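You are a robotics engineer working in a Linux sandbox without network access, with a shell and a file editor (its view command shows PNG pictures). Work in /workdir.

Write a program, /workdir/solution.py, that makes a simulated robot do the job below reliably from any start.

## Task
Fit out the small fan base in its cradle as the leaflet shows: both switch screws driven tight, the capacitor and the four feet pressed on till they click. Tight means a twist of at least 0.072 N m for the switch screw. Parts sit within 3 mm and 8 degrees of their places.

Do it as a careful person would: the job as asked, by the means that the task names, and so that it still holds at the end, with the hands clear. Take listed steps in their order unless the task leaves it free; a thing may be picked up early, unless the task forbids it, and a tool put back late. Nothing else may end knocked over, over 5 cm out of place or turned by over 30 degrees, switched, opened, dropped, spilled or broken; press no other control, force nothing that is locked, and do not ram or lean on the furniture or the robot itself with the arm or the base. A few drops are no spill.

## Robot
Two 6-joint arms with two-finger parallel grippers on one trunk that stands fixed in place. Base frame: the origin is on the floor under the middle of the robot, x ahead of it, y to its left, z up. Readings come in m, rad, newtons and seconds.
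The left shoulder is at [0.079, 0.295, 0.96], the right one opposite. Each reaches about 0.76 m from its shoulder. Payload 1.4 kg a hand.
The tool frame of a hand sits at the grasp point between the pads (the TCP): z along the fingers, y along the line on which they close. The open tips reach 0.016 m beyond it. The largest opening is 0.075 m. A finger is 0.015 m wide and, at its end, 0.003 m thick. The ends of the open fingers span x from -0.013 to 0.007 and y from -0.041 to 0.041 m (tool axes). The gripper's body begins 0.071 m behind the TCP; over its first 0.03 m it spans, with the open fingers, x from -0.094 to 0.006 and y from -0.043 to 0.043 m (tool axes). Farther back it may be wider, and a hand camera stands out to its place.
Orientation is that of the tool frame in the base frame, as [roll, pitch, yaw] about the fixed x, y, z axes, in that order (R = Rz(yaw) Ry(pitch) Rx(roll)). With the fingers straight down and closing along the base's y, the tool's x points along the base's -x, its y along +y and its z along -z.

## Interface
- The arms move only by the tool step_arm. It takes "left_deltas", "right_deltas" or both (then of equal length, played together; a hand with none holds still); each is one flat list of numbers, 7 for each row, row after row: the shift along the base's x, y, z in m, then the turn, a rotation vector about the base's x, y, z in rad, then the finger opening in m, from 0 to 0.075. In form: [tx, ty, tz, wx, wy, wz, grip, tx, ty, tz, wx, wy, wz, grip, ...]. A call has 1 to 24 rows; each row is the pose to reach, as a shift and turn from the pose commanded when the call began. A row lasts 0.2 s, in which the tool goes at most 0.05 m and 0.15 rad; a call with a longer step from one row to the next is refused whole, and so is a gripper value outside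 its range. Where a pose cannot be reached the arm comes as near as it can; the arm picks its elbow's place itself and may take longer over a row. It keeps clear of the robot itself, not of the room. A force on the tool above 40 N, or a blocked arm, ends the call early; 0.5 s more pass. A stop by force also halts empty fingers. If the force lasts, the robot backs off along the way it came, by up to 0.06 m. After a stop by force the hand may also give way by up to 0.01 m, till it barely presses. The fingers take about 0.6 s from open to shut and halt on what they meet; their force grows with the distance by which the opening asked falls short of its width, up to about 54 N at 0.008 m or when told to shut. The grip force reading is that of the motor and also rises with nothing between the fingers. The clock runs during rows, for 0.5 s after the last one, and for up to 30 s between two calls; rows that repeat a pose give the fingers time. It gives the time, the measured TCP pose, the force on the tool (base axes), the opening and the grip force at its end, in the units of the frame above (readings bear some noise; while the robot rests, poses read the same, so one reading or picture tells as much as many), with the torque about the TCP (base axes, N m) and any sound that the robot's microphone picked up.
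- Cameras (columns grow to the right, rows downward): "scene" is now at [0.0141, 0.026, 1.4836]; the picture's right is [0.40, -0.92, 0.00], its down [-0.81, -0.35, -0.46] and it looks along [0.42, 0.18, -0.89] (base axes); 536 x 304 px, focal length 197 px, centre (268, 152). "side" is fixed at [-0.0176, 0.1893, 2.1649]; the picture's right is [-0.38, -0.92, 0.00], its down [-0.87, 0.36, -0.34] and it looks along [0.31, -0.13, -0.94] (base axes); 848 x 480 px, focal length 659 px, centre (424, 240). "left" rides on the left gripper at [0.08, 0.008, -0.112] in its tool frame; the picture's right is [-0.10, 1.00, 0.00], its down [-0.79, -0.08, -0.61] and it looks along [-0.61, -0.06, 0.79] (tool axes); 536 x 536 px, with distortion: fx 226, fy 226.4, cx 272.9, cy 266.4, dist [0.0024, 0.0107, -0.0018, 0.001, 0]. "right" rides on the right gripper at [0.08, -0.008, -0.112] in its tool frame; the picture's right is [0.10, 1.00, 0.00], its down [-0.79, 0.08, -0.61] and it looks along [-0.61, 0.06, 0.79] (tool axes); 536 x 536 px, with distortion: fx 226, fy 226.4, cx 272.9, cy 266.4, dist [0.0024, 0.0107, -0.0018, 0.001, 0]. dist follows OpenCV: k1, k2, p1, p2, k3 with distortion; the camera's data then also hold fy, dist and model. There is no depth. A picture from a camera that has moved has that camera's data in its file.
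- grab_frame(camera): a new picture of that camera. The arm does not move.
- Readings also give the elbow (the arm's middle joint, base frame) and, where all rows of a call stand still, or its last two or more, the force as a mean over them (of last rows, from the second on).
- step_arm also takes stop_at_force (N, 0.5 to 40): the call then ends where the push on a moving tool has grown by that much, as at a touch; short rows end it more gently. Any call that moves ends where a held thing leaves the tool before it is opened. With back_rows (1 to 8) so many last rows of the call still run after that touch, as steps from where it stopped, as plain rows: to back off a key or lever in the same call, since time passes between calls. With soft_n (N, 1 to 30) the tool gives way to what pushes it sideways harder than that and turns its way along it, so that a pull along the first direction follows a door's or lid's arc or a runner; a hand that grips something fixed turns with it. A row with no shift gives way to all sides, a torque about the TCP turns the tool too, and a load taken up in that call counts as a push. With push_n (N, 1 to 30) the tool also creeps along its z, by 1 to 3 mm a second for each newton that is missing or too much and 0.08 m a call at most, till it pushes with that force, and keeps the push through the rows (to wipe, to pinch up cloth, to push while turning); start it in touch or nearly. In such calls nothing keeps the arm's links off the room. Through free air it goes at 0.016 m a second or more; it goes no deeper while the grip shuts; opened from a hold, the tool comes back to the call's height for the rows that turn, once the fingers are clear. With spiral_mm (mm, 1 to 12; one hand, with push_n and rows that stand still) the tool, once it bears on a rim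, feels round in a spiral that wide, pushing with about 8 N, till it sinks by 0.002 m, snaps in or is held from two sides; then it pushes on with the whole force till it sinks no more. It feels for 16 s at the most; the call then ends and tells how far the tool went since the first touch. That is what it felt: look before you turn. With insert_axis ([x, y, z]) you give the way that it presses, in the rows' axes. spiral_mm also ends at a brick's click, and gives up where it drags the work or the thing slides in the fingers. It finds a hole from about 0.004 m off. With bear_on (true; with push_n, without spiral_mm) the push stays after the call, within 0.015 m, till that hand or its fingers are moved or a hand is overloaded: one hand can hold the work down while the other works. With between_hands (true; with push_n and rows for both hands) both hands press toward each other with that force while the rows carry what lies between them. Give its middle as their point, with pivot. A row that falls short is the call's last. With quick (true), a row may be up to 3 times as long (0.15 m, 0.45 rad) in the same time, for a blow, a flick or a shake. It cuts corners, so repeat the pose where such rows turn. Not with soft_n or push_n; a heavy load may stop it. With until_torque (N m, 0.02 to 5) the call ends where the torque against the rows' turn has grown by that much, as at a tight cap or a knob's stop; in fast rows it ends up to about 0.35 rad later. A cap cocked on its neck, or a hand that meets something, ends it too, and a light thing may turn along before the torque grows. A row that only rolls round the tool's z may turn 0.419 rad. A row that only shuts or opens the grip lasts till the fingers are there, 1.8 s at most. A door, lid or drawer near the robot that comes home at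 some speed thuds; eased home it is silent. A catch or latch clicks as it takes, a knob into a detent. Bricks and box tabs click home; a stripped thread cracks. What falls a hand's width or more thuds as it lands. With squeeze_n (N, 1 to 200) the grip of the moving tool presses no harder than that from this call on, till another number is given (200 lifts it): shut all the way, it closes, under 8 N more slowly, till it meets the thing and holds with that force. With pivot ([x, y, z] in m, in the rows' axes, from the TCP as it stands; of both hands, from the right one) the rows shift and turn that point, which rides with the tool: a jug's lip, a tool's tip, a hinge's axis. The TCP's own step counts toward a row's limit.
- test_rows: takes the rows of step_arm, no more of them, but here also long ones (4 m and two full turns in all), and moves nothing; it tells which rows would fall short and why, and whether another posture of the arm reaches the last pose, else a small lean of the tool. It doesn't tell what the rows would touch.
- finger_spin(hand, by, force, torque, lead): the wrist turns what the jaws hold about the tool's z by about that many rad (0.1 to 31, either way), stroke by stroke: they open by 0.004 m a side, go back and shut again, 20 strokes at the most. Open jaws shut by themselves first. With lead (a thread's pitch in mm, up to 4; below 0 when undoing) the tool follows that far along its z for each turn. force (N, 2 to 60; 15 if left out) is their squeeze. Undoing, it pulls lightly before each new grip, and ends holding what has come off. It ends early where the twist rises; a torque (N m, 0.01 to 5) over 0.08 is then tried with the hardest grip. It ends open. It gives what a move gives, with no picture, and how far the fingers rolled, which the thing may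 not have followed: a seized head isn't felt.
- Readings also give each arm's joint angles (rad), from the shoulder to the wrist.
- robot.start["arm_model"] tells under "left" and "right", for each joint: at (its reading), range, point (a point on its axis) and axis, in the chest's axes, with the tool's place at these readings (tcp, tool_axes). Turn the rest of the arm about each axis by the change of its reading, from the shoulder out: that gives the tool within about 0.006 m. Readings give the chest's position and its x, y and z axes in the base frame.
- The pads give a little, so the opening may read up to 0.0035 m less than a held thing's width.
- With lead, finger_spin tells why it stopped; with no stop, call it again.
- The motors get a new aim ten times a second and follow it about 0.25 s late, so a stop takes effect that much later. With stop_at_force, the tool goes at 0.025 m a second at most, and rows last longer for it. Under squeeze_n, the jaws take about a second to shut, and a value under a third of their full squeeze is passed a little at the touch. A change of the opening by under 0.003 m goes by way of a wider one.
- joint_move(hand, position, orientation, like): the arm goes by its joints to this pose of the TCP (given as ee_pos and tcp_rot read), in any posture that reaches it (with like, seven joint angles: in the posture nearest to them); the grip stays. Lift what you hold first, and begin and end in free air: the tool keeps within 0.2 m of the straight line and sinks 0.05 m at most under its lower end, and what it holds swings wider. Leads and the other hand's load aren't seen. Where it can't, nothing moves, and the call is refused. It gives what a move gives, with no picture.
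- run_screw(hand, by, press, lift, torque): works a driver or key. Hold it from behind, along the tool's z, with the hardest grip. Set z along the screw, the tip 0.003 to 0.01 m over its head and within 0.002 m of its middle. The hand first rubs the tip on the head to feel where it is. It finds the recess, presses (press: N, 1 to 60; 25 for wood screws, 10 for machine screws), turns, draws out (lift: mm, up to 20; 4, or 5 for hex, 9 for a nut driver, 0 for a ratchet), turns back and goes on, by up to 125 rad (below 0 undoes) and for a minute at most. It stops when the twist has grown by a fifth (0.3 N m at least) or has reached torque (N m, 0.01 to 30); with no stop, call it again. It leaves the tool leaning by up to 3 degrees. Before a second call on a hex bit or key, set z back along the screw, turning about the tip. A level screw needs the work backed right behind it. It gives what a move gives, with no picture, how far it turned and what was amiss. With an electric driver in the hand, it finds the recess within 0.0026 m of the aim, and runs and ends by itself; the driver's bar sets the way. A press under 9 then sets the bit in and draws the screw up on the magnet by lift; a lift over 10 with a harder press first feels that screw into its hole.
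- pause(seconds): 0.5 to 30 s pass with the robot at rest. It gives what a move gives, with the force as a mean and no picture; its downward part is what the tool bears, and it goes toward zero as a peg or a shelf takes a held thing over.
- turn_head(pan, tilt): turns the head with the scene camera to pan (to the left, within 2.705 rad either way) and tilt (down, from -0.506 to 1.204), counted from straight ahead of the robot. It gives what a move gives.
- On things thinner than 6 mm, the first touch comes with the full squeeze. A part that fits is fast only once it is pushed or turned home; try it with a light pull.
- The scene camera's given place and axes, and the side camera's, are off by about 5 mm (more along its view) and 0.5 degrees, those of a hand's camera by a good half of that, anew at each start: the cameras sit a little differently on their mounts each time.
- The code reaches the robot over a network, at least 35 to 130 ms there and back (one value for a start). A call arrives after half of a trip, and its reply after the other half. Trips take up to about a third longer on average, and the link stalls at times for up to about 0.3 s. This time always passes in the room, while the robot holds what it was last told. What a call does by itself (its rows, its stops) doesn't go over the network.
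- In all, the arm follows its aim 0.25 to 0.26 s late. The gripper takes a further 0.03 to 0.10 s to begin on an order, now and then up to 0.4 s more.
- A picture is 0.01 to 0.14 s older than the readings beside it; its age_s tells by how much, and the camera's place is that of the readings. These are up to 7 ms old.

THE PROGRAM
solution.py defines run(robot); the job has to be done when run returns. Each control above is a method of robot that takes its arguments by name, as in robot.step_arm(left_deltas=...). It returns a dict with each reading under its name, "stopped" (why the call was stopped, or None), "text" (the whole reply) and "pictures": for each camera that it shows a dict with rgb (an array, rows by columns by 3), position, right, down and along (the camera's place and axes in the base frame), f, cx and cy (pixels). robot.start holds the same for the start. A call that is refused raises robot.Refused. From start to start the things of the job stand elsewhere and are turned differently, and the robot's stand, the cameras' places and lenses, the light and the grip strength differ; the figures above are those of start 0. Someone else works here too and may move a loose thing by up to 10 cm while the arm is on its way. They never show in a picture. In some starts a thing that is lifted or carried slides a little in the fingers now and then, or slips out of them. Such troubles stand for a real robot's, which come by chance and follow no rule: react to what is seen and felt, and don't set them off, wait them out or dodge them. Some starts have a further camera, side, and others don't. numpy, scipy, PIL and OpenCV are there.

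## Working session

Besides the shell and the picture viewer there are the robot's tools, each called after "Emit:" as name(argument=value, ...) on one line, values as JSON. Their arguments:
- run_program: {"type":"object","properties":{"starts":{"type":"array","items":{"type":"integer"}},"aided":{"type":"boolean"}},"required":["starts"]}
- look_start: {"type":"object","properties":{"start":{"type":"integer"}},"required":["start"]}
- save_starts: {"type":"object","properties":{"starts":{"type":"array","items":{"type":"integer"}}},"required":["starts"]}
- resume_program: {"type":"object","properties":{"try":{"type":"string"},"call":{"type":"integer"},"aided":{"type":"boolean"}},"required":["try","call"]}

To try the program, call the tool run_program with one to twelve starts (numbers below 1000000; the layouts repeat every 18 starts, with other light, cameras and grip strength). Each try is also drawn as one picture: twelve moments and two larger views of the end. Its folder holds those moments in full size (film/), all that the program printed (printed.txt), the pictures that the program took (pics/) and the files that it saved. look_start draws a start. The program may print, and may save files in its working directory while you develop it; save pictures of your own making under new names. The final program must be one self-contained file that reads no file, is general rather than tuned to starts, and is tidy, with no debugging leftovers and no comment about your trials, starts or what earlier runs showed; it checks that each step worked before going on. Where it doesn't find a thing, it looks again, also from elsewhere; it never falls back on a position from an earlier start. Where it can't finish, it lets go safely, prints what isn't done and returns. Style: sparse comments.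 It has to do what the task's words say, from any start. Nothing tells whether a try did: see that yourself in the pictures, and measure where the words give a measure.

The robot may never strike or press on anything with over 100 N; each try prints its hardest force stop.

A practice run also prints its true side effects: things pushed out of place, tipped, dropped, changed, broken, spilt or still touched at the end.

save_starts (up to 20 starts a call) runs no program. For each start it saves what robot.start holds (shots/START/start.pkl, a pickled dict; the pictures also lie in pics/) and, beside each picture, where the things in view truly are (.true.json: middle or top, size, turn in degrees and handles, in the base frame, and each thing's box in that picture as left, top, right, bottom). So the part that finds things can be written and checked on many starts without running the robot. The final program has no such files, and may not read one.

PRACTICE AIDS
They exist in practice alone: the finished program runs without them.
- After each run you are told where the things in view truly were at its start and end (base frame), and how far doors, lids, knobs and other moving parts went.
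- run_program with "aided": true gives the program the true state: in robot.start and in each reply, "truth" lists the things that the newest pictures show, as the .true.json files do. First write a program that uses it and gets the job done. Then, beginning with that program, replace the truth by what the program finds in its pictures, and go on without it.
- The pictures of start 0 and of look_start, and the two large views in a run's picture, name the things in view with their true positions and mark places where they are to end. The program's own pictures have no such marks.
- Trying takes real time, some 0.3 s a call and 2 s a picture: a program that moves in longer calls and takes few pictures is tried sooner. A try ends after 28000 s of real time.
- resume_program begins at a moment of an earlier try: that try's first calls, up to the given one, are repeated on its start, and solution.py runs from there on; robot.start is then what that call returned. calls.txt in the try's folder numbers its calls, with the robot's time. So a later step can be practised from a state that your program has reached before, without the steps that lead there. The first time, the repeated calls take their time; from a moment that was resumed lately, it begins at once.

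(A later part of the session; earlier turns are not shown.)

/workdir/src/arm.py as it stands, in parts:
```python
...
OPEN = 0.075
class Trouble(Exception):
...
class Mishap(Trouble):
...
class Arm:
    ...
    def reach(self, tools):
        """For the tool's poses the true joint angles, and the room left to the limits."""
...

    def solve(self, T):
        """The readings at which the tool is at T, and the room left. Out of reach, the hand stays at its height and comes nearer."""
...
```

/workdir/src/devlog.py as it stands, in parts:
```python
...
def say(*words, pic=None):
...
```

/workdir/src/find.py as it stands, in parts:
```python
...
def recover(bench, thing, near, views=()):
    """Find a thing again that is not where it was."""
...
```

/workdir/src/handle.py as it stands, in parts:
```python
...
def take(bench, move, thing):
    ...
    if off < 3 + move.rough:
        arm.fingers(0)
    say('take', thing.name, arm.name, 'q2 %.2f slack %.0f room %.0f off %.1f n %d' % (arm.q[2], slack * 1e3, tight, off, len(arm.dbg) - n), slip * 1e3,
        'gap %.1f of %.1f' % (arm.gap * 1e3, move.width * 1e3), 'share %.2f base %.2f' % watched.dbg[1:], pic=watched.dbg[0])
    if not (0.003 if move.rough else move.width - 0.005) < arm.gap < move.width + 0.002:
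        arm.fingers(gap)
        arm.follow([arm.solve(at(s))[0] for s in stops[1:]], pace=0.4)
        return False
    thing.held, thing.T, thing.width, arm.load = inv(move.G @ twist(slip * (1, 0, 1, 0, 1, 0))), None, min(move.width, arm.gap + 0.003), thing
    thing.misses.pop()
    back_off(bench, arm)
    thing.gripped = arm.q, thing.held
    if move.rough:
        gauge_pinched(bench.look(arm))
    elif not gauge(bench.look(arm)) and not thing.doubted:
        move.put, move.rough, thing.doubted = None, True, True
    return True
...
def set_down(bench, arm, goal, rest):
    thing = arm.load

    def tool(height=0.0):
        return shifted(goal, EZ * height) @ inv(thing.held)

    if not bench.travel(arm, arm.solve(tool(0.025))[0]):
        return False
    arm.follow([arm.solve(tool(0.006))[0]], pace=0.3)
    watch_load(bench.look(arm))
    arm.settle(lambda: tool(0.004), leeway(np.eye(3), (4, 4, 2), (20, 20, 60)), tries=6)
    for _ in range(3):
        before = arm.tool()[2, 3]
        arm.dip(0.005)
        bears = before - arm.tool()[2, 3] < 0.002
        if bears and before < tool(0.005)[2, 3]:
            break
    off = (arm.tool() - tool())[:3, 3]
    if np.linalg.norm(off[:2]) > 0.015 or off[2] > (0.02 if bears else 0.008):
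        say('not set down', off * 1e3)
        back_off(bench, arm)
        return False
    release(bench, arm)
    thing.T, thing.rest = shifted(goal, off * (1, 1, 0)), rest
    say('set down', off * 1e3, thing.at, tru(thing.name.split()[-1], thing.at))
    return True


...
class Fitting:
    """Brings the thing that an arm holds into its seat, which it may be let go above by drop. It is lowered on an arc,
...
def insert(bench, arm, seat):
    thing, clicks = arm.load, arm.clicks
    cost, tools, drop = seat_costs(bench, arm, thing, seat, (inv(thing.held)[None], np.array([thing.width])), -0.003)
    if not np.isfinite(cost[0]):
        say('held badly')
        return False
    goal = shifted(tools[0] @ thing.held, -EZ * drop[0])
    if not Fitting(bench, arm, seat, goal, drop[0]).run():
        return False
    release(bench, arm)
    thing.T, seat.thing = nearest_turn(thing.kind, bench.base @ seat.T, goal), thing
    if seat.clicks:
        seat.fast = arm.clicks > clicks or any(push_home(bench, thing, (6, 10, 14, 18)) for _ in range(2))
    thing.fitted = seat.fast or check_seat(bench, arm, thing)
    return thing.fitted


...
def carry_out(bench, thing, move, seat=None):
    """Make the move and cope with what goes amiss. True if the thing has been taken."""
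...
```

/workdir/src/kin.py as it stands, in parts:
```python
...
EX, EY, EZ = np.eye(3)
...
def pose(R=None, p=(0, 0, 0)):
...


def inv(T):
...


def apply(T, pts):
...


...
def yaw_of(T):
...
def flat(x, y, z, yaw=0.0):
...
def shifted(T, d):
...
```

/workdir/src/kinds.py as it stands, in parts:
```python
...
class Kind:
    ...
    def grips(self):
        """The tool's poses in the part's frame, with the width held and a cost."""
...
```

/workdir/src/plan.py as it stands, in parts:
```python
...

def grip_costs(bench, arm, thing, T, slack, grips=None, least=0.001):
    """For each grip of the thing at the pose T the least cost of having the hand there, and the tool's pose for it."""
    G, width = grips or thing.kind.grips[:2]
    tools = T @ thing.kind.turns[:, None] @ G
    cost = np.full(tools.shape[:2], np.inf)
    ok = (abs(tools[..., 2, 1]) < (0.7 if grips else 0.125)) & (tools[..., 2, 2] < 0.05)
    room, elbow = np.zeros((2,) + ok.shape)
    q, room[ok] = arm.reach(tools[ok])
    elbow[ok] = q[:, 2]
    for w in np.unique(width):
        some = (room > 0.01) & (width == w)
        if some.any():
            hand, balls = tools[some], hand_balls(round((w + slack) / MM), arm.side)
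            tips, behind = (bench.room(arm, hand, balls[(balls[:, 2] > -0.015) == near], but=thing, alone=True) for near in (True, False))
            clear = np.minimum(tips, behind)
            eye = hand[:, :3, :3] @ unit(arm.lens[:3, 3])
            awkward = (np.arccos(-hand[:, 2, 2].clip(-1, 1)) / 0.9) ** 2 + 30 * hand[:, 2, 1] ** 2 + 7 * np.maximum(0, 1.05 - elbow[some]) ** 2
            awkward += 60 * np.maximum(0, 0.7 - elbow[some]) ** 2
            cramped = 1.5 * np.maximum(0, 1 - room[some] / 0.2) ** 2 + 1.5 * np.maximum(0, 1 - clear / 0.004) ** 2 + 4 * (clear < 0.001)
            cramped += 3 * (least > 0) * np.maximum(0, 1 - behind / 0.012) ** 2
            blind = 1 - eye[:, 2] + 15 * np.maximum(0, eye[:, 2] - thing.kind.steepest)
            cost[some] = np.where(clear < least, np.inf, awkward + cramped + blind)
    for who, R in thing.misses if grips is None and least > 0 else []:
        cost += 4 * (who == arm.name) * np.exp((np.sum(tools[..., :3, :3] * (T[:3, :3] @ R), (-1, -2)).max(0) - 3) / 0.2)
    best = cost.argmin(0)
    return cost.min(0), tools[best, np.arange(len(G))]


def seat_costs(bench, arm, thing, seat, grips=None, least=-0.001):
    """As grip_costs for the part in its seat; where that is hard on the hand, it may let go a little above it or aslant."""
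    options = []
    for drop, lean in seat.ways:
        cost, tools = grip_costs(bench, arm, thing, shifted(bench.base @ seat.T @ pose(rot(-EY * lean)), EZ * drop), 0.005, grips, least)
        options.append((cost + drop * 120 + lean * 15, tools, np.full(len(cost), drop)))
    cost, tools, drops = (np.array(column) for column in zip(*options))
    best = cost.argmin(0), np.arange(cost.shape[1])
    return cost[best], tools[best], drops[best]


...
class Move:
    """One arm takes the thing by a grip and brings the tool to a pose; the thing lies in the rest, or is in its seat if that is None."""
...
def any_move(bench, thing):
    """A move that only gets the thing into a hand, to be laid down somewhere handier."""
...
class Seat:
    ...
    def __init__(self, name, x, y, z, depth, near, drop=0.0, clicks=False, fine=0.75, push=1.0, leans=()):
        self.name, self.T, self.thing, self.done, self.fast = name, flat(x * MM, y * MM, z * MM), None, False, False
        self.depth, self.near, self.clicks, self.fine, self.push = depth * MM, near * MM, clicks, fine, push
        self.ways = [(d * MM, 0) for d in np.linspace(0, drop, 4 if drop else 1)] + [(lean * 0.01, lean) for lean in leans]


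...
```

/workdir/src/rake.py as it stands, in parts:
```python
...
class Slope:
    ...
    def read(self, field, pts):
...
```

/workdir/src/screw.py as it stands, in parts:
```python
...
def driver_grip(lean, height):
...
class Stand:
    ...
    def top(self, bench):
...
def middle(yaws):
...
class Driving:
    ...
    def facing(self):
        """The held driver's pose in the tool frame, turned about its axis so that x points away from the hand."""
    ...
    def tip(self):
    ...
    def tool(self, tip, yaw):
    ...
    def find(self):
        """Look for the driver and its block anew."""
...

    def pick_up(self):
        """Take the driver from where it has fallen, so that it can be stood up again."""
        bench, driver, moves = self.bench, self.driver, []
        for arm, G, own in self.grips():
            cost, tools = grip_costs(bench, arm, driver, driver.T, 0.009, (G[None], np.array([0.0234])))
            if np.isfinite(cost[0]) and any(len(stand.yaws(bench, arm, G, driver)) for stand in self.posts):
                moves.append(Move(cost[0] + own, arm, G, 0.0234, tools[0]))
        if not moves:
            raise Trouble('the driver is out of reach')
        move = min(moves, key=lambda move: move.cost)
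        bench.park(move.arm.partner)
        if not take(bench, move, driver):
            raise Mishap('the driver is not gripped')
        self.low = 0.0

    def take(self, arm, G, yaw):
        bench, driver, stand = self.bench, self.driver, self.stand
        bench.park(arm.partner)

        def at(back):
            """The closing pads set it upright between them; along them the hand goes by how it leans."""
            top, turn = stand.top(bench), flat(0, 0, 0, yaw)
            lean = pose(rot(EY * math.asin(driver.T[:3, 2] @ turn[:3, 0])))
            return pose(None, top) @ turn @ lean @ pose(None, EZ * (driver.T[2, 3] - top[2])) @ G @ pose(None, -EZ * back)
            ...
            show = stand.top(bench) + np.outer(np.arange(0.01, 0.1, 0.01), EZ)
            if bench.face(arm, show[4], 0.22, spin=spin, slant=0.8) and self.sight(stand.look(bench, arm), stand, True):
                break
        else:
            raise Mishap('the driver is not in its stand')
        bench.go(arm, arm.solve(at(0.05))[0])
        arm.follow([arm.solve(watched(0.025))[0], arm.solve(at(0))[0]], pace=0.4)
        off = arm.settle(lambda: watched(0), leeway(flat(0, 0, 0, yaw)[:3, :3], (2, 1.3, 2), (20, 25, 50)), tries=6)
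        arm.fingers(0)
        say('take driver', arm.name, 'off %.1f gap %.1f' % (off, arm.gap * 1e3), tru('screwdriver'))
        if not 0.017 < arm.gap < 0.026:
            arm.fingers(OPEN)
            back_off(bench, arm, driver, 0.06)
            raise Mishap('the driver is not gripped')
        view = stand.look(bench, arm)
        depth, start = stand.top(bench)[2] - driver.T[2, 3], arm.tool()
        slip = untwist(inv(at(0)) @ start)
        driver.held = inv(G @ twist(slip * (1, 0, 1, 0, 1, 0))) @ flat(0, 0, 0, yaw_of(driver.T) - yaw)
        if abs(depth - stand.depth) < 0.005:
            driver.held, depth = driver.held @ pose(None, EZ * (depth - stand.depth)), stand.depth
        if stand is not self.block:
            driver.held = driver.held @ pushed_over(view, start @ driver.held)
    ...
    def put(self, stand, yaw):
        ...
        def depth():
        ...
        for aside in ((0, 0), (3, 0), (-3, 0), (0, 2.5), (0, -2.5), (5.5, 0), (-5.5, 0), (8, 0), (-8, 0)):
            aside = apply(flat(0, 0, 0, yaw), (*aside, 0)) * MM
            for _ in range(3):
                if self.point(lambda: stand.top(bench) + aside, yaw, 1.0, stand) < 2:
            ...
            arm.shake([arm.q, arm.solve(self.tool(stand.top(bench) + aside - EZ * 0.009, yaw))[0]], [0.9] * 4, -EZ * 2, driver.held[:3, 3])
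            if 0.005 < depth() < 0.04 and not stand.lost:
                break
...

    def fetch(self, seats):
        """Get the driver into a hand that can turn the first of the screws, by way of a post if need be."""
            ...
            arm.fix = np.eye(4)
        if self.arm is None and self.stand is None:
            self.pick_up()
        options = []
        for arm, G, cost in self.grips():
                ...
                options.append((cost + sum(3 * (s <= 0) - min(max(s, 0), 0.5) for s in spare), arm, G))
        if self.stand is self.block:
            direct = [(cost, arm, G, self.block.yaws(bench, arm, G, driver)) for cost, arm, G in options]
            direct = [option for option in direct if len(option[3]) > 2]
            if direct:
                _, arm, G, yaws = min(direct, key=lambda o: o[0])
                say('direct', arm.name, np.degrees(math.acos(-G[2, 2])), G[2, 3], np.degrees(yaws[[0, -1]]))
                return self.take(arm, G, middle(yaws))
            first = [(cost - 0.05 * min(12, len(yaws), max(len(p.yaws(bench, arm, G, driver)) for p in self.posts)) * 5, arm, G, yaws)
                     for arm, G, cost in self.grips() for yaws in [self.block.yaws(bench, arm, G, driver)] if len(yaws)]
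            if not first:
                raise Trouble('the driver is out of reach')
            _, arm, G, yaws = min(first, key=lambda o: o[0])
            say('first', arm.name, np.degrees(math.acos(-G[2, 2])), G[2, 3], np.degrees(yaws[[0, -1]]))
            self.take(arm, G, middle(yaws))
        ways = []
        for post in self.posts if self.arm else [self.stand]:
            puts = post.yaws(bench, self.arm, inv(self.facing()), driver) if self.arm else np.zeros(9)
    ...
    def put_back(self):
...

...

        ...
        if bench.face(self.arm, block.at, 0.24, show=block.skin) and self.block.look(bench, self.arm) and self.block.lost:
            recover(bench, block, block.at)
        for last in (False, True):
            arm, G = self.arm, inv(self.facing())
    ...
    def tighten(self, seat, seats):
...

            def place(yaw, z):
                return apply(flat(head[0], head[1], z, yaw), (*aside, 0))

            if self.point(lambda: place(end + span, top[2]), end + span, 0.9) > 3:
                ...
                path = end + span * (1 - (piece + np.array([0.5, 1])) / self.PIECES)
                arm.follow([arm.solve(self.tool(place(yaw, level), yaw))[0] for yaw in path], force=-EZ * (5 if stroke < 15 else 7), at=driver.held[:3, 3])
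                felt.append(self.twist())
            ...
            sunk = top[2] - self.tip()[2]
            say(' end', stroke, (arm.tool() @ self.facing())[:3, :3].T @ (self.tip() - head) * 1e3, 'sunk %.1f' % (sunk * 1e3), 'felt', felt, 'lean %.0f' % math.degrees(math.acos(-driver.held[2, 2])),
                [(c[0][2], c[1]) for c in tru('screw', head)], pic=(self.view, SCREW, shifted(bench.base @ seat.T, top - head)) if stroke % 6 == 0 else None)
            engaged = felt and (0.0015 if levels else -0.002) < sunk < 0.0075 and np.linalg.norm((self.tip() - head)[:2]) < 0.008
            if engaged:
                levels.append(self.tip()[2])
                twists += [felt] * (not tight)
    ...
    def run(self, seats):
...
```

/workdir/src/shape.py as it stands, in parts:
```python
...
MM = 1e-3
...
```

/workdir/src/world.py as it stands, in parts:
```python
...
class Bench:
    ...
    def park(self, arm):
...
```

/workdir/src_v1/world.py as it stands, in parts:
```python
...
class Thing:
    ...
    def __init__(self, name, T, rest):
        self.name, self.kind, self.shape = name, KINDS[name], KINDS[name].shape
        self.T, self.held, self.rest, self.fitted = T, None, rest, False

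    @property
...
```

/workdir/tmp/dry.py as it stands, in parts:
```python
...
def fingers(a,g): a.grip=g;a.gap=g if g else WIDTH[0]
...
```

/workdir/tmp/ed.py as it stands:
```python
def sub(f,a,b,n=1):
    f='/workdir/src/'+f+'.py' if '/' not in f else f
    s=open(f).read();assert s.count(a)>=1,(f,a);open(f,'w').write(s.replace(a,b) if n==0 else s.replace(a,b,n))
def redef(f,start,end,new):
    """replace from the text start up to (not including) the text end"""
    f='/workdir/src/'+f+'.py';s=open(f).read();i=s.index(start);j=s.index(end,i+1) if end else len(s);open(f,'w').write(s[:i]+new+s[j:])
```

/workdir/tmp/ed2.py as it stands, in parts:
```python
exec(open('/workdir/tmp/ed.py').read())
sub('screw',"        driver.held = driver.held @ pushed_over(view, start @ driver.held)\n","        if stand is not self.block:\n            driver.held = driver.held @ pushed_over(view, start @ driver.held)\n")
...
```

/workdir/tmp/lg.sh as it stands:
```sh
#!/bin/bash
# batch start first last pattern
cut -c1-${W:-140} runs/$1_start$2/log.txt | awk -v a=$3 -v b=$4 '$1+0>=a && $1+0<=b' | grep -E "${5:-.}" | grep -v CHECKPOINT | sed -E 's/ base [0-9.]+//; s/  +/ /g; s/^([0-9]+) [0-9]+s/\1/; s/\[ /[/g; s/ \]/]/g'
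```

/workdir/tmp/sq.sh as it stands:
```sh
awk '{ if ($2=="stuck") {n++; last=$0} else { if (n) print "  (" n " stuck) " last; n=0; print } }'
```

```bash
cd /workdir && grep -n "class Thing" -A22 src/world.py && cat src/kinds.py && cat src/devlog.py && cat tmp/efull.py resume.sh
```

```text
13:class Thing:
14-    """T: its pose while it lies somewhere. held: its pose in the tool frame while a hand has it."""
15-
16-    def __init__(self, name, T, rest):
17-        self.name, self.kind, self.shape = name, KINDS[name], KINDS[name].shape
18-        self.T, self.held, self.rest, self.fitted, self.misses, self.doubted, self.near = T, None, rest, False, [], False, None
19-
20-    @property
21-    def at(self):
22-        return apply(self.T, self.kind.middle)
23-
24-    @property
25-    def skin(self):
26-        return apply(self.T, self.shape.skin[::2])
27-
28-
29-class Bench:
30-    """What is known to stand where, and the ways round it."""
31-
32-    def __init__(self, robot):
33-        self.robot = robot
34-        self.arms = [Arm(robot, name) for name in HANDS]
35-        self.arms[0].partner, self.arms[1].partner = self.arms[::-1]


# ---------------------------------------------------------------- how the parts look, lie and can be held

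BENCH, MAT, GREY, RED, YELLOW, BLUE, GREEN, WOOD, TEAL = range(9)
# log(red / green) and log(blue / green) of each colour, less those of the bench top
HUES = np.array([[0, 0], [-0.3, 0.09], [-0.085, 0.17], [0.6, 0.2], [0.08, -0.6], [-0.4, 0.65], [-0.45, -0.22], [0.18, -0.1], [-0.8, 0.32]])


class Kind:
    """holds: (middle, closing axis, width, half the size of the faces held, cost). turns: how many turns about z leave it the same."""

    def __init__(self, shape, colour, shade, turns, holds=(), depths=(), tips=()):
        self.shape, self.colour, self.shade, self.holds, self.depths = shape, colour, shade, holds, depths
        self.turns = np.array([flat(0, 0, 0, 2 * math.pi * k / turns) for k in range(turns)])
        self.round, self.mass, self.ease, self.steepest = turns > 4, 0.0, 1.4, 1.0
        self.middle = (shape.hull.max(0) + shape.hull.min(0)) / 2
        self.rests = [self.resting(rot(np.radians(tip))) for tip in ((0, 0, 0), *tips)]
        self.blob, self.give = shape.hull[ConvexHull(shape.hull).vertices], np.array([1.0, 0.015])

    def off_shade(self, shade):
        return max(0, abs(shade - self.shade) - 0.22) if self.colour == GREY else 0

    def yaws(self, rest, step):
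        return np.arange(0, 2 * math.pi / (len(self.turns) if abs(rest[2, 2]) > 0.99 else 1) - 1e-6, step)

    def resting(self, R):
        at = R @ self.middle
        return pose(R, (-at[0], -at[1], -(self.shape.hull @ R[2]).min()))

    def grips(self):
        """The tool's poses in the part's frame, with the width held and a cost."""
        found, grid = [], np.array([(u, v) for u in np.linspace(-1, 1, 9) for v in np.linspace(-1, 1, 9)])
        for point, axis, width, size, cost in self.holds:
            balls, hand = hand_balls(round(width + 2), 0), hand_shape(round(width + 2))
            up = EZ if axis[2] == 0 else EY
            along = np.cross(axis, up)
            face = grid * size @ np.array([along, up])
            for angle in np.radians(np.arange(0, 360, 6)):
                z = rot(axis * angle) @ -up
                R = np.c_[np.cross(axis, z), axis, z]
                for aside, depth in ((a, d) for a in (-3, 0.7, 4) for d in self.depths):
                    at = np.array([aside - max(depth, 0) / 3, 0, 16 - depth])
                    inside = pad_overlap((face @ R + at)[:, ::2])
                    G = pose(R, (np.array(point) - R @ at) * MM)
                    if inside.max() > 1.9 and (self.shape.depth(apply(G, balls[:, :3])) - balls[:, 3]).min() > 0.0005 \
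                            and hand.depth(apply(inv(G), self.shape.skin)).min() > 0:
                        offset = np.average(face @ along, weights=inside.clip(0))
                        found.append((G, width * MM, cost + 2.5 * max(0, 1 - inside.max() / 5.5) ** 2 + (offset / 6) ** 2))
        return [np.array(column) for column in zip(*found)]


def flat_holds(point, width, size):
    return [(point, EZ * k, width, size, 1) for k in (-1, 1)]


SIDES = [(90, 0, 0), (0, 90, 0), (180, 0, 0)]
KEY = key_shape()
KEY_HOLDS = [((0, 0, 20.2), EY, 11.7, (6.8, 5.7), 0), ((0, 0, 20.2), EX, 13.7, (5.8, 5.7), 0),
             ((0, 0, 7), EY, 16.2, (10, 5.5), 1), ((0, 0, 7), EX, 20.2, (8, 5.5), 1)]
KEY_TIPS = [(83, 0, 0), (105, 0, 0), (0, 83, 0), (0, 109, 0), (180, 0, 0)]
KINDS = {name + ' key': Kind(KEY, colour, 0, 2, KEY_HOLDS, (-3, -1, 1, 3), KEY_TIPS)
         for name, colour in (('red', RED), ('white', GREY), ('yellow', YELLOW), ('blue', BLUE))}
KINDS.update({
    'switch': Kind(SWITCH, GREY, -0.7, 2, [((0, y, 8), EX, 27.3, (9, 7.6), abs(y) / 40) for y in (0, -19, 19, -38, 38)]
                   + flat_holds((8, 0, 7.8), 15.6, (5, 15)), (-2, 1, 4), [(0, 90, 0), (0, 155, 0)]),
    'screw': Kind(SCREW, GREY, -0.15, 24, [((0, 0, 13.2), EY, 9, (0, 1.1), 0)], (1, 2, 3.5, 5), [(0, 80, 0), (0, 180, 0)]),
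    'capacitor': Kind(capacitor_shape(), GREY, 0.1, 2, [((0, 0, 14.5), EX, 24, (15, 0), 0), ((0, 0, 16), EY, 42, (7, 8), 0)],
                      (-2, 1, 4, 6), [(0, 102, 0)]),
    'terminal': Kind(terminal_shape(), GREEN, 0, 2, [((0, 0, 7), EY, 32, (5.7, 6.8), 0), ((0, 0, 7), EX, 15.9, (13.8, 6.8), 0)]
                     + flat_holds((0, 0, 7.4), 14.8, (5, 13)), (-3, 0, 3), SIDES),
    'weight': Kind(weight_shape(), GREY, -0.6, 2, [((0, 0, 9), EY, 44, (12.8, 9), 0), ((0, 0, 9), EX, 34, (17.8, 9), 0)]
                   + flat_holds((0, 0, 9), 18, (17, 22)), (-5, -2, 2), SIDES[:2]),
    'grommet': Kind(grommet_shape(), GREY, -1.1, 2, [((0, 0, 7.3), EX, 13.3, (11, 7.3), 0), ((0, 0, 7.3), EY, 22, (6.6, 7.3), 0)]
                    + flat_holds((0, 0, 7.3), 14.6, (6.6, 11)), (-4, -2, 0, 3), SIDES),
    'plate': Kind(plate_shape(), GREY, -0.7, 2, [((0, 0, 7.8), EX, 14, (24, 4.6), 0), ((0, 0, 7.8), EY, 48, (7, 4.6), 0.3)], (-2, -0.5, 1, 2.5)),
    'foot': Kind(FOOT, GREY, -0.2, 24, [((0, 0, 16.2), EY, 20, (0, 4.7), 0)], (-2, -0.5, 1, 2.5, 6), [(0, 58.7, 0), (0, 90, 0), (0, 180, 0)]),
    'driver': Kind(DRIVER, YELLOW, 0, 24, [((0, 0, z), EY, 23, (0, 12), 0) for z in (115, 95)], (8, 12), [(0, 90, 0)]),
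    'parts block': Kind(PARTS_BLOCK, WOOD, 0, 2),
    'tool block': Kind(TOOL_BLOCK, WOOD, 0, 4),
})
KINDS['driver'].blob, KINDS['driver'].give = DRIVER.hull[DRIVER.hull[:, 2] > 0.059], np.array([1.0, 0.04])
KINDS['driver'].rests[0][2, 3] = 0.006
KINDS['plate'].rests[0][2, 3], KINDS['plate'].give = 0.010, np.array([4.0, 0.08])
NUMBER = {'screw': 2, 'foot': 4}
KINDS['screw'].steepest = 0.8
KINDS['screw'].ease, KINDS['foot'].ease, KINDS['plate'].ease = 0.9, 1.1, 1.1


import pickle, time, traceback, os, base64, zlib
np.set_printoptions(precision=1, suppress=True, linewidth=200)
SPY = None
class Enough(BaseException): pass
CAP = 1e9
class Spy:
    def __init__(s, robot):
        global SPY
        SPY = s
        s._r = robot; s.start = robot.start; s.Refused = robot.Refused; s.calls = []; s.n = 0; s.t = 0; s.truth = None; s.log = open('log.txt', 'w'); s.pics = 0
    def __getattr__(s, k):
        f = getattr(s._r, k)
        def g(**kw):
            s.n += 1
            if s.t > CAP: raise Enough()
            o = f(**kw); s.t = o.get('t', s.t)
            if o.get('truth') is not None: s.truth = o['truth']
            s.pics += k == 'grab_frame'
            if o.get('stopped') or extra(o.get('text', '')) and k != 'grab_frame': say('  !!', k, extra(o['text'])[:300])
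            s.calls.append((k, kw, {a: ({c: {x: y for x, y in p.items() if x != 'rgb'} for c, p in b.items()} if a == 'pictures' else b) for a, b in o.items()}))
            return o
        return g
def extra(text):
    return ' | '.join(l for l in text.split('\n') if l and ('out of reach' in l or not l.startswith(('left', 'right', 'chest', 'head', 't:', 'stops so far'))))
def draw(v, shape, T, size=300):
    uv = v.project(apply(T, shape.hull)); lo, hi = uv.min(0), uv.max(0); c = (lo + hi) / 2; r = min(max(hi - lo) / 2 * 1.25 + 14, 270); k = size / (2 * r)
    M = np.array([[k, 0, k * (0.5 - c[0] + r) - 0.5], [0, k, k * (0.5 - c[1] + r) - 0.5]])
    im = cv2.warpAffine(v.rgb, M, (size, size), flags=cv2.INTER_CUBIC).astype(np.float32)
    im = (255 * np.clip(im / max(np.percentile(im, 99.5), 1), 0, 1) ** 0.8).astype(np.uint8)[..., ::-1].copy()
    idx = v.visible(shape, T)
    if len(idx):
        for p in v.project(apply(T, shape.P[idx])) @ M[:, :2].T + M[:, 2]:
            cv2.circle(im, (int(p[0] * 16), int(p[1] * 16)), 12, (255, 0, 255), -1, cv2.LINE_AA, 4)
    return im[::-1, ::-1].copy()
def say(*words, pic=None):
    line = '%d %.0fs ' % (SPY.n, SPY.t) + ' '.join(np.array2string(w, precision=2 if abs(w).max() <= 1 else 1) if isinstance(w, np.ndarray) and w.size else str(w) for w in words)
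    print(line, file=SPY.log, flush=True)
    for i, p in enumerate([] if pic is None else pic if isinstance(pic, list) else [pic]):
        im = draw(*p); cv2.putText(im, '%d %s' % (SPY.n, words[0]), (3, 14), 0, 0.5, (0, 0, 255), 1)
        cv2.imwrite('dbg_%04d_%d.jpg' % (SPY.n, i), im)
def freeze(bench):
    arms = [{k: v for k, v in a.__dict__.items() if k not in ('robot', 'chain', 'load', 'partner')} | {'chain': a.chain.__dict__, 'load': bench.things.index(a.load) if a.load else None} for a in bench.arms]
    things = [{k: v for k, v in t.__dict__.items() if k not in ('kind', 'shape')} for t in bench.things]
    rest = {k: v for k, v in bench.__dict__.items() if k not in ('robot', 'arms', 'things', 'rig', 'clutter')}
    sight = [(bench.arms.index(s[0]),) + s[1:] for s in bench.rig.sightings]
    return dict(arms=arms, things=things, rest=rest, sight=sight, base=bench.rig.base, clutter=(bench.clutter.back, np.packbits(bench.clutter.field < 0)), floor=np.packbits(bench.clutter.floor == 0), n=SPY.n if SPY else 0, done=[s.done for s in SEATS])
def thaw(robot, d):
    W = Bench.__new__(Bench); W.__dict__.update(d['rest']); W.robot = robot; W.things = []; W.arms = []
    for t in d['things']:
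        th = Thing(t['name'], None, 0); th.__dict__.update(t); W.things.append(th)
    for a in d['arms']:
        A = Arm.__new__(Arm); A.__dict__.update(a); A.dbg = []; A.robot = robot; A.chain = Chain.__new__(Chain); A.chain.__dict__.update(a['chain'])
        A.load = None if a['load'] is None else W.things[a['load']]; W.arms.append(A)
    W.arms[0].partner, W.arms[1].partner = W.arms[::-1]
    for a in W.arms: a.adrift = a.halted = False
    W.rig = Rig(W.arms, d['base']); W.rig.sightings = [(W.arms[s[0]],) + s[1:] for s in d['sight']]
    W.clutter = Clutter.__new__(Clutter); W.clutter.back = d['clutter'][0]
    solid = np.unpackbits(d['clutter'][1])[:np.prod(Clutter.CELLS)].reshape(Clutter.CELLS) > 0
    W.clutter.field = ndimage.distance_transform_edt(~solid).astype(np.float32) * Clutter.STEP - 0.002
    fl = np.unpackbits(d['floor'])[:104 * 200].reshape(104, 200) > 0 if 'floor' in d else solid.any(2)
    W.clutter.floor = ndimage.distance_transform_edt(~fl).astype(np.float32) * Clutter.STEP
    for a in W.arms: a.__dict__.setdefault('tint_doubt', 0.4)
    W.__dict__.setdefault('sighted', [])
    for s, d in zip(SEATS, d.get('done', [])): s.done = d
    return W
def checkpoint(bench, tag):
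    pickle.dump(freeze(bench), open('state_%s.pkl' % tag, 'wb')); say('CHECKPOINT', tag)
def resumed(robot):
    d = pickle.loads(zlib.decompress(base64.b64decode(STATE))); robot.n = d['n']
    return thaw(robot, d)
def finish(robot):
    import resource
    print('calls', robot.n, 'pics', robot.pics, 't', robot.t, 'cpu', round(time.process_time()), 'MB', resource.getrusage(0).ru_maxrss // 1024)
    pickle.dump(dict(calls=robot.calls, start=robot.start), open('log.pkl', 'wb'))
def trouble():
    say('EXC', traceback.format_exc()[-700:] if not isinstance(sys.exc_info()[1], Trouble) else sys.exc_info()[1])
def tru(name, near=None):
    L = [t for t in SPY.truth or [] if name in t['name'] and 'centre' in t and (name != 'screw' or 'driver' not in t['name'])]
    if near is not None: L = sorted(L, key=lambda t: np.linalg.norm(t['centre'] - near))[:1]
    return [(t['centre'], t['yaw'], t['tilt']) for t in L]
def tru_in(bench, thing, goal):
    """true centre of the thing less the model's centre in the seat, corrected by the true base"""
    L = tru(thing.name if 'key' not in thing.name else thing.name.split()[0], apply(goal, thing.kind.middle))
    if not L: return ''
    return 'TRUE %s tilt %s' % (np.round((np.array(L[0][0]) - apply(goal, thing.kind.middle)) * 1e3).astype(int).tolist(), L[0][2])
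import sys
START = int(os.getcwd().split('start')[-1]) if 'start' in os.getcwd() else 0
SHORT={'ballast weight':'weight','cord grommet':'grommet','piano switch':'switch','push-in foot':'foot','run capacitor':'capacitor','switch screw':'screw','terminal block':'terminal','vented base plate':'plate','yellow cross screwdriver':'driver'}
def patch(W):
    """compare the survey with the truth, and mend it"""
    seen=[]
    for L in [SPY.start.get('truth')]+[c[2].get('truth') for c in SPY.calls]:
        for t in L or []:
            if 'centre' in t and not any(o['name']==t['name'] and np.linalg.norm(np.subtract(o['centre'],t['centre']))<0.004 for o in seen): seen.append(t)
    b=[t for t in seen if t['name']=='small fan base']
    if not b: return say('no base in truth')
    b=b[0];M=W.base@inv(flat(b['centre'][0],b['centre'][1],TABLE,yaw_of(W.base)+wrap(math.radians(b['yaw']+90)-yaw_of(W.base),math.pi)))
    good=[t for t in W.things if 'block' in t.name]
    for t in seen:
        n=SHORT.get(t['name'],t['name'].replace('piano ',''))
        if n not in KINDS or 'block' in n: continue
        c=apply(M,t['centre']);k=KINDS[n];r=int(np.argmin([abs(np.degrees(np.arccos(R[2,2]))-t['tilt']) for R in k.rests]))
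        m=[x for x in W.things if x.name==n and x.T is not None and np.linalg.norm((x.at-c)[:2])<0.008 and x.rest==r and (k.round or abs(wrap(yaw_of(x.T)-math.radians(t['yaw']+90)-yaw_of(M),math.pi))<0.2)]
        if m: good.append(m[0])
        else:
            say('PATCH',n,apply(inv(W.base),c)*1e3,t['yaw'],t['tilt'],'had',[(apply(inv(W.base),x.at)*1e3,x.rest) for x in W.things if x.name==n and x.T is not None])
def steps(W,todo):
    for k in todo:
        t0=time.time()
        try:
            if k=='D':
                D=Driving(W);D.run(SEATS[5:7])
            elif k=='F':
                D=Driving(W);D.run(SEATS[5:7])
            elif k=='G':
                D=Driving(W);D.run(SEATS[5:6])
            elif k=='K': gather(W,SEATS[:4])
            elif k=='L': gather(W,SEATS[4:])
            elif k=='B': bring_feet_round(W)
            elif k=='R':
                D=Driving(W);D.fetch(SEATS[5:7]);D.put_back()
            else: fit_part(W,SEATS[k])
        except Exception:
            trouble()
            for a in W.arms:
                if a.load:
                    t=a.load;a.load=None;t.T=None;t.fitted=True;W.park(a);a.fingers(OPEN)
            if not isinstance(k,str): SEATS[k].done=True
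        say('STEP',k,'real %.0f s'%(time.time()-t0));checkpoint(W,str(k))
PATIENCE=3900
_persist=persist
def persist(bench,step,remedy=None):
    try: return _persist(bench,step,remedy)
    except TimeoutError: raise
    except Exception:
        say('GIVEN UP')
        for a in bench.arms:
            if a.load:
                t=a.load;a.load=None;t.T=None;t.fitted=True;bench.park(a);a.fingers(OPEN)
    finally:
        persist.k+=1;say('STEP',persist.k);checkpoint(bench,str(persist.k))
persist.k=0
_survey=survey
def survey(W):
    _survey(W);checkpoint(W,'survey')
    if SPY.truth: patch(W)
_run=run
def run(robot):
    robot=Spy(robot)
    _run(robot)
    finish(robot)
#!/bin/bash
# resume.sh state.pkl script.py
cd /workdir; python -c "
import sys,zlib,base64,pickle
b=open('$1','rb').read();print('call',pickle.loads(b)['n'])
open('tmp/state.py','w').write('STATE=%r\n'%base64.b64encode(zlib.compress(b)))"; ./build.sh src/devlog.py tmp/state.py $2
```

```bash
cd /workdir && cat > tmp/e36.py <<'EOF'
exec(open('/workdir/tmp/ed.py').read())
redef('screw','    def pick_up(self):','    def take(self, arm, G, yaw):','''    def pick_up(self):
        """Take the driver from where it has fallen, so that it can be stood up again."""
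        bench, driver = self.bench, self.driver
        for _ in range(4):
            if driver.T is None:
                break
            moves = []
            for arm, lean, height in itertools.product(bench.arms, (56, 63, 70, 80, 90), (88, 100)):
                G = driver_grip(lean, height) @ pose(None, -EZ * 0.007)
                cost, tools = grip_costs(bench, arm, driver, driver.T, 0.009, (G[None], np.array([0.0234])))
                if np.isfinite(cost[0]) and any(len(stand.yaws(bench, arm, G, driver)) for stand in self.posts):
                    moves.append(Move(cost[0] + lean / 20, arm, G, 0.0234, tools[0]))
            if not moves:
                carry_out(bench, driver, any_move(bench, driver))
                continue
            move = min(moves, key=lambda move: move.cost)
            bench.park(move.arm.partner)
            if take(bench, move, driver):
                self.low = 0.0
                return
        raise Mishap('the driver is not gripped')

''')
sub('screw','''        arm.fingers(0)
        say('take driver',''','''        if off < 4:
            arm.fingers(0)
        say('take driver',''')
sub('screw','''        if not 0.017 < arm.gap < 0.026:
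            arm.fingers(OPEN)
''','''        if not 0.017 < arm.gap < 0.026:
            self.misses.append((arm, G))
            arm.fingers(OPEN)
''')
redef('screw','    def grips(self):','    def fetch(self, seats):','''    def grips(self):
        for arm, (lean, height) in itertools.product(self.bench.arms, self.GRIPS):
            G = driver_grip(lean, height)
            yield arm, G, abs(lean - 45) / 30 + abs(height - 100) / 30 + sum(1 + 2 * np.allclose(G, H) for who, H in self.misses if who is arm)

    def strain(self, arm, G, yaws):
        """A nearly straight arm is hard to steer to the driver in its block."""
        elbow = arm.reach(flat(*self.block.top(self.bench) - EZ * self.block.depth, middle(yaws)) @ G)[0][2]
        return 12 * max(0, 0.8 - elbow) + 5 / len(yaws)

''')
redef('screw','''        if self.stand is self.block:
            direct =''','        ways = []\n        for post in self.posts if self.arm','''        if self.stand is self.block:
            ways = [(cost, True, arm, G) for cost, arm, G in options]
            onward = min((option[0] for option in options), default=0) + 6
            for arm, G, cost in self.grips():
                spare = max(len(post.yaws(bench, arm, G, driver)) for post in self.posts)
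                ways += [(onward + cost - min(spare, 12) / 4, False, arm, G)] * bool(spare)
            ways = [(cost + self.strain(arm, G, yaws), direct, arm, G, middle(yaws))
                    for cost, direct, arm, G in ways for yaws in [self.block.yaws(bench, arm, G, driver)] if len(yaws)]
            if not ways:
                raise Trouble('the driver is out of reach')
            cost, direct, *way = min(ways, key=lambda w: w[0])
            say('direct' if direct else 'first', way[0].name, np.degrees(math.acos(-way[1][2, 2])), way[1][2, 3], 'cost %.1f' % cost)
            self.take(*way)
            if direct:
                return
''')
sub('screw',"if 0.005 < depth() < 0.04 and not stand.lost:","if 0.005 < depth() < stand.depth + 0.005 and not stand.lost:")
sub('screw','''            recover(bench, block, block.at)
        for last''','''            last = block.T
            try:
                recover(bench, block, block.at)
            except Missing:
                block.T = last
        for last''')
sub('screw','''            def place(yaw, z):
                return apply(flat(head[0], head[1], z, yaw), (*aside, 0))
''','''            def place(yaw, z, ahead=0.0):
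                return apply(flat(head[0], head[1], z, yaw), (aside[0] + ahead, aside[1], 0))
''')
sub('screw',"arm.solve(self.tool(place(yaw, level), yaw))[0] for yaw in path]","arm.solve(self.tool(place(yaw, level, self.bias), yaw))[0] for yaw in path]")
sub('screw','''            engaged = felt and (0.0015 if levels else -0.002) < sunk < 0.0075 and np.linalg.norm((self.tip() - head)[:2]) < 0.008
            if engaged:
''','''            ahead, across, _ = (self.tip() - head) @ flat(0, 0, 0, yaw_of(arm.tool() @ self.facing()))[:3, :3]
            engaged = felt and (0.0015 if levels else -0.002) < sunk < 0.0075 and math.hypot(ahead / 0.011, across / 0.006) < 1
            if engaged:
                if levels and not aside.any():
                    self.bias = np.clip(self.bias - 0.5 * ahead, -0.006, 0.003)
''')
sub('screw',"'sunk %.1f' % (sunk * 1e3), 'felt'","'sunk %.1f bias %.1f' % (sunk * 1e3, self.bias * 1e3), 'felt'")
sub('screw','''        if self.arm is None and self.stand is None:
            self.find()
        try:''','''        if self.arm is None and (self.stand is None or self.driver.T is None):
            self.find()
        try:''')

# plan / handle
sub('plan',"def grip_costs(bench, arm, thing, T, slack, grips=None, least=0.001):","def grip_costs(bench, arm, thing, T, slack, grips=None, least=0.001, seat=None):")
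sub('plan','''    for who, R in thing.misses if grips is None and least > 0 else []:
        cost += 4 * (who''','''    for who, R in (seat or thing).misses if grips is None else []:
        cost += (2.5 if seat else 4) * (who''')
sub('plan',"0.005, grips, least)\n        options.append","0.005, grips, least, seat)\n        options.append")
sub('plan',"self.depth, self.near, self.clicks, self.fine, self.push = depth * MM, near * MM, clicks, fine, push","self.depth, self.near, self.clicks, self.fine, self.push, self.misses = depth * MM, near * MM, clicks, fine, push, []")
sub('handle','''    if not Fitting(bench, arm, seat, goal, drop[0]).run():
        return False
''','''    if not Fitting(bench, arm, seat, goal, drop[0]).run():
        seat.misses.append((arm.name, thing.held[:3, :3].T))
        return False
''')
sub('handle',"    thing.T, thing.rest = shifted(goal, off * (1, 1, 0)), rest\n","    thing.T, thing.rest, thing.misses = shifted(goal, off * (1, 1, 0)), rest, []\n")
sub('world',"        self.T, self.held, self.rest, self.fitted, self.misses, self.doubted, self.near = T, None, rest, False, [], False, None",
 "        self.T, self.held, self.rest, self.fitted = T, None, rest, False\n        self.misses, self.origin, self.doubted, self.near = [], [], False, None")
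sub('handle','''    thing.held, thing.T, thing.width, arm.load = inv(move.G @''','''    thing.origin = [] if move.rough else [(thing.rest, thing.T)]
    thing.held, thing.T, thing.width, arm.load = inv(move.G @''')
EOF
python tmp/e36.py; grep -n "seat_costs\|grip_costs(" src/*.py | cut -c1-170; tmp/lg.sh 035 153 1964 2500 . | tmp/sq.sh | cut -c1-170 | head -90
```

```text
src/handle.py:451:    options = [(arm, *grip_costs(bench, arm, thing, thing.T, 0, (np.array(G), np.zeros(len(G))))) for arm in bench.arms]
src/handle.py:529:    cost, tools, drop = seat_costs(bench, arm, thing, seat, (inv(thing.held)[None], np.array([thing.width])), -0.003)
src/handle.py:552:        cost, tools = grip_costs(bench, arm, thing, T, 0.009, grips, -0.001)
src/handle.py:609:            cost = min(grip_costs(bench, arm, foot, foot.T, 0.009)[0].min() for arm in bench.arms)
src/plan.py:5:def grip_costs(bench, arm, thing, T, slack, grips=None, least=0.001, seat=None):
src/plan.py:33:def seat_costs(bench, arm, thing, seat, grips=None, least=-0.001):
src/plan.py:37:        cost, tools = grip_costs(bench, arm, thing, shifted(bench.base @ seat.T @ pose(rot(-EY * lean)), EZ * drop), 0.005, grips, least, seat)
src/plan.py:74:    """The first move of the cheapest way to a goal, given as by seat_costs for each arm; it may lead over up to three spare places."""
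src/plan.py:76:    here = [grip_costs(bench, arm, thing, thing.T, 0.009) for arm in bench.arms]
src/plan.py:83:            both = [grip_costs(bench, arm, thing, T, 0.009) for arm in bench.arms]
src/plan.py:165:        cost, tools = grip_costs(bench, arm, thing, thing.T, 0.009)
src/plan.py:184:        here = [[grip_costs(bench, arm, t, t.T, 0.009)[0] for arm in bench.arms] for t in loose]
src/plan.py:185:        there = [[seat_costs(bench, arm, loose[0], s)[0] for arm in bench.arms] for s in seats]
src/plan.py:190:    there = [seat_costs(bench, arm, thing, seat) for arm in bench.arms]
src/rake.py:10:    return min((grip_costs(bench, arm, thing, thing.T, 0.009)[0] + thing.kind.grips[2]).min() for arm in bench.arms)
src/screw.py:160:                cost, tools = grip_costs(bench, arm, driver, driver.T, 0.009, (G[None], np.array([0.0234])))
1964 check grommet share 0.92 n 99 [-0.2 -0.2 -0.1 -6.1 1. 5.3] TRUE [13, 0, -1] tilt 0
1964 STEP 15
1964 STEP 16
1964 move plate left cost 0.6 tilt 15 None 0.0 
1967 confirm plate share 0.82 presence 1.00 [0.3 2.1 1.3]
1975 take plate left q2 1.60 slack 24 room 12 off 0.8 n 2 [-0.3 -0.6 0.1 -8.6 -23.2 7.6] gap 13.2 of 14.0 share 0.84
1977 gauge share 0.85 n 186 [0. -0.1 -0.1 -2.5 -0.5 -6.5]
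1988 aim 0.7 n 3 q2 1.71 [1.8 0.8 7.2] aside [0. 0.]
1990 dip [2.5 3.2 0.3] xyz [0.1 0.7 2.2] TRUE [12, 1, 3] tilt 0
1992 shaken [-1.3 -3.6 0.9] xyz [0.2 1. 1.7] TRUE [12, 1, 2] tilt 1
  (1 stuck) 1993 stuck [-1.1 -3.6 0.7] xyz [0.2 1. 1.7] TRUE [12, 1, 2] tilt 1
1995 SLID share 0.77 was 0.38 n 185 [-0.7 -0.2 1.2 -11.5 0.9 3.9]
2001 aim 0.8 n 3 q2 1.70 [2.5 -0.1 6.7] aside [0.45 -0.62]
2003 dip [-4. 0.5 -1.] xyz [0.7 -0.9 1.7] TRUE [12, -1, 2] tilt 1
2005 shaken [-8.4 0.1 0.] xyz [0.7 -1.3 1.3] TRUE [12, -1, 2] tilt 1
  (1 stuck) 2006 stuck [-8.8 0.2 -0.] xyz [0.7 -1.3 1.4] TRUE [12, -1, 2] tilt 1
2012 aim 0.8 n 2 q2 1.71 [0.9 1. 5.5] aside [-0.44 0.63]
2014 dip [7.5 -1.2 -0.3] xyz [-1.4 1. 2.4] TRUE [10, 1, 3] tilt 0
2016 shaken [6.6 -2.6 -1.1] xyz [-1.6 1. 2.4] TRUE [10, 1, 3] tilt 0
  (1 stuck) 2017 stuck [6.6 -2.6 -1.1] xyz [-1.6 1. 2.4] TRUE [10, 1, 3] tilt 0
2031 aim 0.7 n 6 q2 1.69 [2.3 0.8 6.8] aside [0.72 0.07]
2033 dip [2.6 2.8 -2.8] xyz [0.6 0.9 3.1] TRUE [12, 1, 3] tilt 0
2035 shaken [-0.7 -5.7 -2.2] xyz [0.4 0.9 2.3] TRUE [13, 1, 3] tilt 0
  (1 stuck) 2036 stuck [-0.6 -5.7 -2.2] xyz [0.4 0.9 2.1] TRUE [13, 1, 3] tilt 0
2050 aim 0.8 n 6 q2 1.70 [2. -0.5 6.9] aside [0.7 -1.5]
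2052 SLID share 0.78 was 0.43 n 186 [-0.5 -0.2 0.4 -9.2 -7.4 0.6]
2052 dip [-3.3 -7.8 -2.3] xyz [1.1 -1.5 2.1] TRUE [12, -1, 2] tilt 1
2054 shaken [-6.6 -6. -1.2] xyz [1.1 -1.6 1.9] TRUE [12, -1, 2] tilt 1
  (1 stuck) 2055 stuck [-6.8 -6.1 -1.1] xyz [1.1 -1.7 1.9] TRUE [12, -1, 2] tilt 1
2060 gauge share 0.86 n 185 [0.1 -0.2 -0.1 -13.8 -13.7 -1.5]
2067 aim 0.9 n 1 q2 1.69 [1.8 1. 7.] aside [0. 0.]
2069 dip [6.4 1.9 -1.2] xyz [0.5 0.7 2.] TRUE [13, 1, 3] tilt 0
2071 shaken [3.7 -6.8 -1.] xyz [0.3 1.2 1.5] TRUE [12, 2, 2] tilt 1
  (1 stuck) 2072 stuck [3.9 -6.6 -1.] xyz [0.2 1.2 1.4] TRUE [12, 2, 2] tilt 1
2080 aim 1.0 n 3 q2 1.70 [1.4 0.2 6.2] aside [-0.72 -0.07]
2082 dip [-3.8 -3.4 1.5] xyz [0.4 -0.8 2.] TRUE [12, 0, 2] tilt 1
2084 shaken [-5.9 -3.5 1.9] xyz [0.2 -0.6 2.] TRUE [12, 0, 2] tilt 1
  (1 stuck) 2085 stuck [-5.6 -3.4 1.8] xyz [0.2 -0.6 2.] TRUE [12, 0, 2] tilt 1
2089 SLID share 0.75 was 0.42 n 186 [-0.3 0.1 1.2 4.7 -8.6 -1.4]
2099 aim 0.7 n 6 q2 1.71 [2.7 -0.1 6.6] aside [0.83 -0.71]
2101 dip [-4.5 -5.4 -1.7] xyz [1.1 -0.7 1.6] TRUE [13, 0, 2] tilt 1
2103 shaken [-7.4 -4.2 -1.3] xyz [1.2 -0.7 1.3] TRUE [13, 0, 2] tilt 1
  (1 stuck) 2104 stuck [-7.4 -4.3 -1.1] xyz [1.2 -0.7 1.3] TRUE [13, 0, 2] tilt 1
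2114 aim 0.7 n 4 q2 1.70 [1.2 2. 6.6] aside [-0.7 1.5]
2116 dip [4.8 -6.9 0.8] xyz [-0.2 1.1 2.2] TRUE [11, 2, 3] tilt 0
2118 shaken [4.8 -6.9 5.] xyz [-0.4 2.2 1.6] TRUE [11, 2, 2] tilt 0
  (1 stuck) 2119 stuck [4.8 -6.9 5.] xyz [-0.4 2.2 1.6] TRUE [11, 2, 2] tilt 0
2131 aim 0.8 n 5 q2 1.70 [3.7 -1.3 6.7] aside [1.3 -1.9]
2133 dip [-1.4 -1.4 -1.9] xyz [1.9 -2. 2.2] TRUE [13, -2, 2] tilt 1
2135 shaken [-5.6 -5.4 -1.8] xyz [1.9 -2.1 2.1] TRUE [13, -2, 2] tilt 1
  (1 stuck) 2136 stuck [-5.3 -5.4 -1.7] xyz [1.9 -2.1 2.1] TRUE [13, -2, 2] tilt 1
2138 SLID share 0.85 was 0.46 n 185 [-0.2 -0. 1. 3.1 -9.7 2.]
2146 aim 0.9 n 4 q2 1.71 [1.1 -1.1 5.9] aside [-0.4 -1.1]
2148 dip [-3.3 -2.3 0.1] xyz [-0.2 -1.5 2.5] TRUE [11, -1, 3] tilt 0
2150 shaken [-4.7 -2.6 -1.3] xyz [-0.3 -1.6 2.6] TRUE [11, -1, 3] tilt 0
  (1 stuck) 2151 stuck [-4.6 -2.7 -1.3] xyz [-0.3 -1.6 2.7] TRUE [11, -1, 3] tilt 0
2157 aim 0.6 n 2 q2 1.70 [1.5 1.5 5.9] aside [0.4 1.1]
2159 dip [0. -1.3 1.8] xyz [-0. 1.3 2.4] TRUE [12, 2, 3] tilt 0
2161 shaken [-1. -2.8 1.8] xyz [-0.1 1.3 2.3] TRUE [12, 2, 3] tilt 0
  (1 stuck) 2162 stuck [-0.8 -2.7 2.] xyz [-0.1 1.3 2.2] TRUE [12, 2, 3] tilt 0
2174 aim 0.9 n 5 q2 1.70 [0.1 1.9 6.] aside [-1.3 1.9]
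2176 dip [1.9 -4.5 -2.2] xyz [-0.3 0.9 2.3] TRUE [11, 1, 2] tilt 1
2178 shaken [1.6 -3.7 -2.7] xyz [-0.3 0.9 2.1] TRUE [11, 1, 2] tilt 1
  (1 stuck) 2179 stuck [1.7 -3.5 -2.9] xyz [-0.3 0.9 2.1] TRUE [11, 1, 2] tilt 1
2181 EXC there is no place to lay down the plate
2181 EXC there is no place to lay down the plate
2181 EXC there is no place to lay down the plate
2181 EXC there is no place to lay down the plate
2181 GIVEN UP
2184 !! step_arm heard: thud
2184 STEP 17
2184 move foot left cost 0.3 tilt 12 None 0.0 
2186 confirm foot share 0.79 presence 1.00 [-0.1 -1.4 0.1]
2194 take foot left q2 2.19 slack 24 room 12 off 0.7 n 2 [0. -0.3 0.7 -0.3 -6.8 -0.1] gap 18.5 of 20.0 share 0.71
2196 gauge share 0.90 n 48 [0.3 -0. 0.2 2.2 0.3 0.5]
2213 feel [11.1 12.5 -1.3] xyz [-4.4 -0.7 8.9] TRUE [8, 1, 8] tilt 1
2215 feel [11.9 14.2 -1.4] xyz [-4.4 -0.8 8.6] TRUE [8, 1, 8] tilt 1
2221 aim 0.9 n 2 q2 1.07 [1.1 1.5 15.7] aside [0. 0.]
2223 dip [-1.4 20.8 11.3] xyz [-0.1 -1.5 3.5] TRUE [13, 1, 0] tilt 1
2224 !! step_arm heard: snap
2224 push 6 1
2224 IN foot attempt 0
2227 STEP 18
2227 move foot left cost 0.3 tilt 12 None 0.0 
2230 confirm foot share 0.90 presence 0.99 [-1.8 2.1 0.1]
2246 take foot left q2 1.24 slack 24 room 12 off 0.2 n 6 [0.1 -0. -0.1 -5.7 6.6 3.5] gap 18.5 of 20.0 share 0.76
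2248 gauge share 0.81 n 48 [-0.1 0. -0. 1.1 0.8 0.3]
2260 feel [-18.8 -3.9 11.8] xyz [-5.5 -1.7 7.4] TRUE [6, -1, 8] tilt 1
2262 feel [-18.7 -3.8 11.7] xyz [-5.5 -1.7 7.4] TRUE [6, -1, 8] tilt 1
2280 aim 1.8 n 8 q2 1.45 [0.3 0.1 15.7] aside [0. 0.]
```

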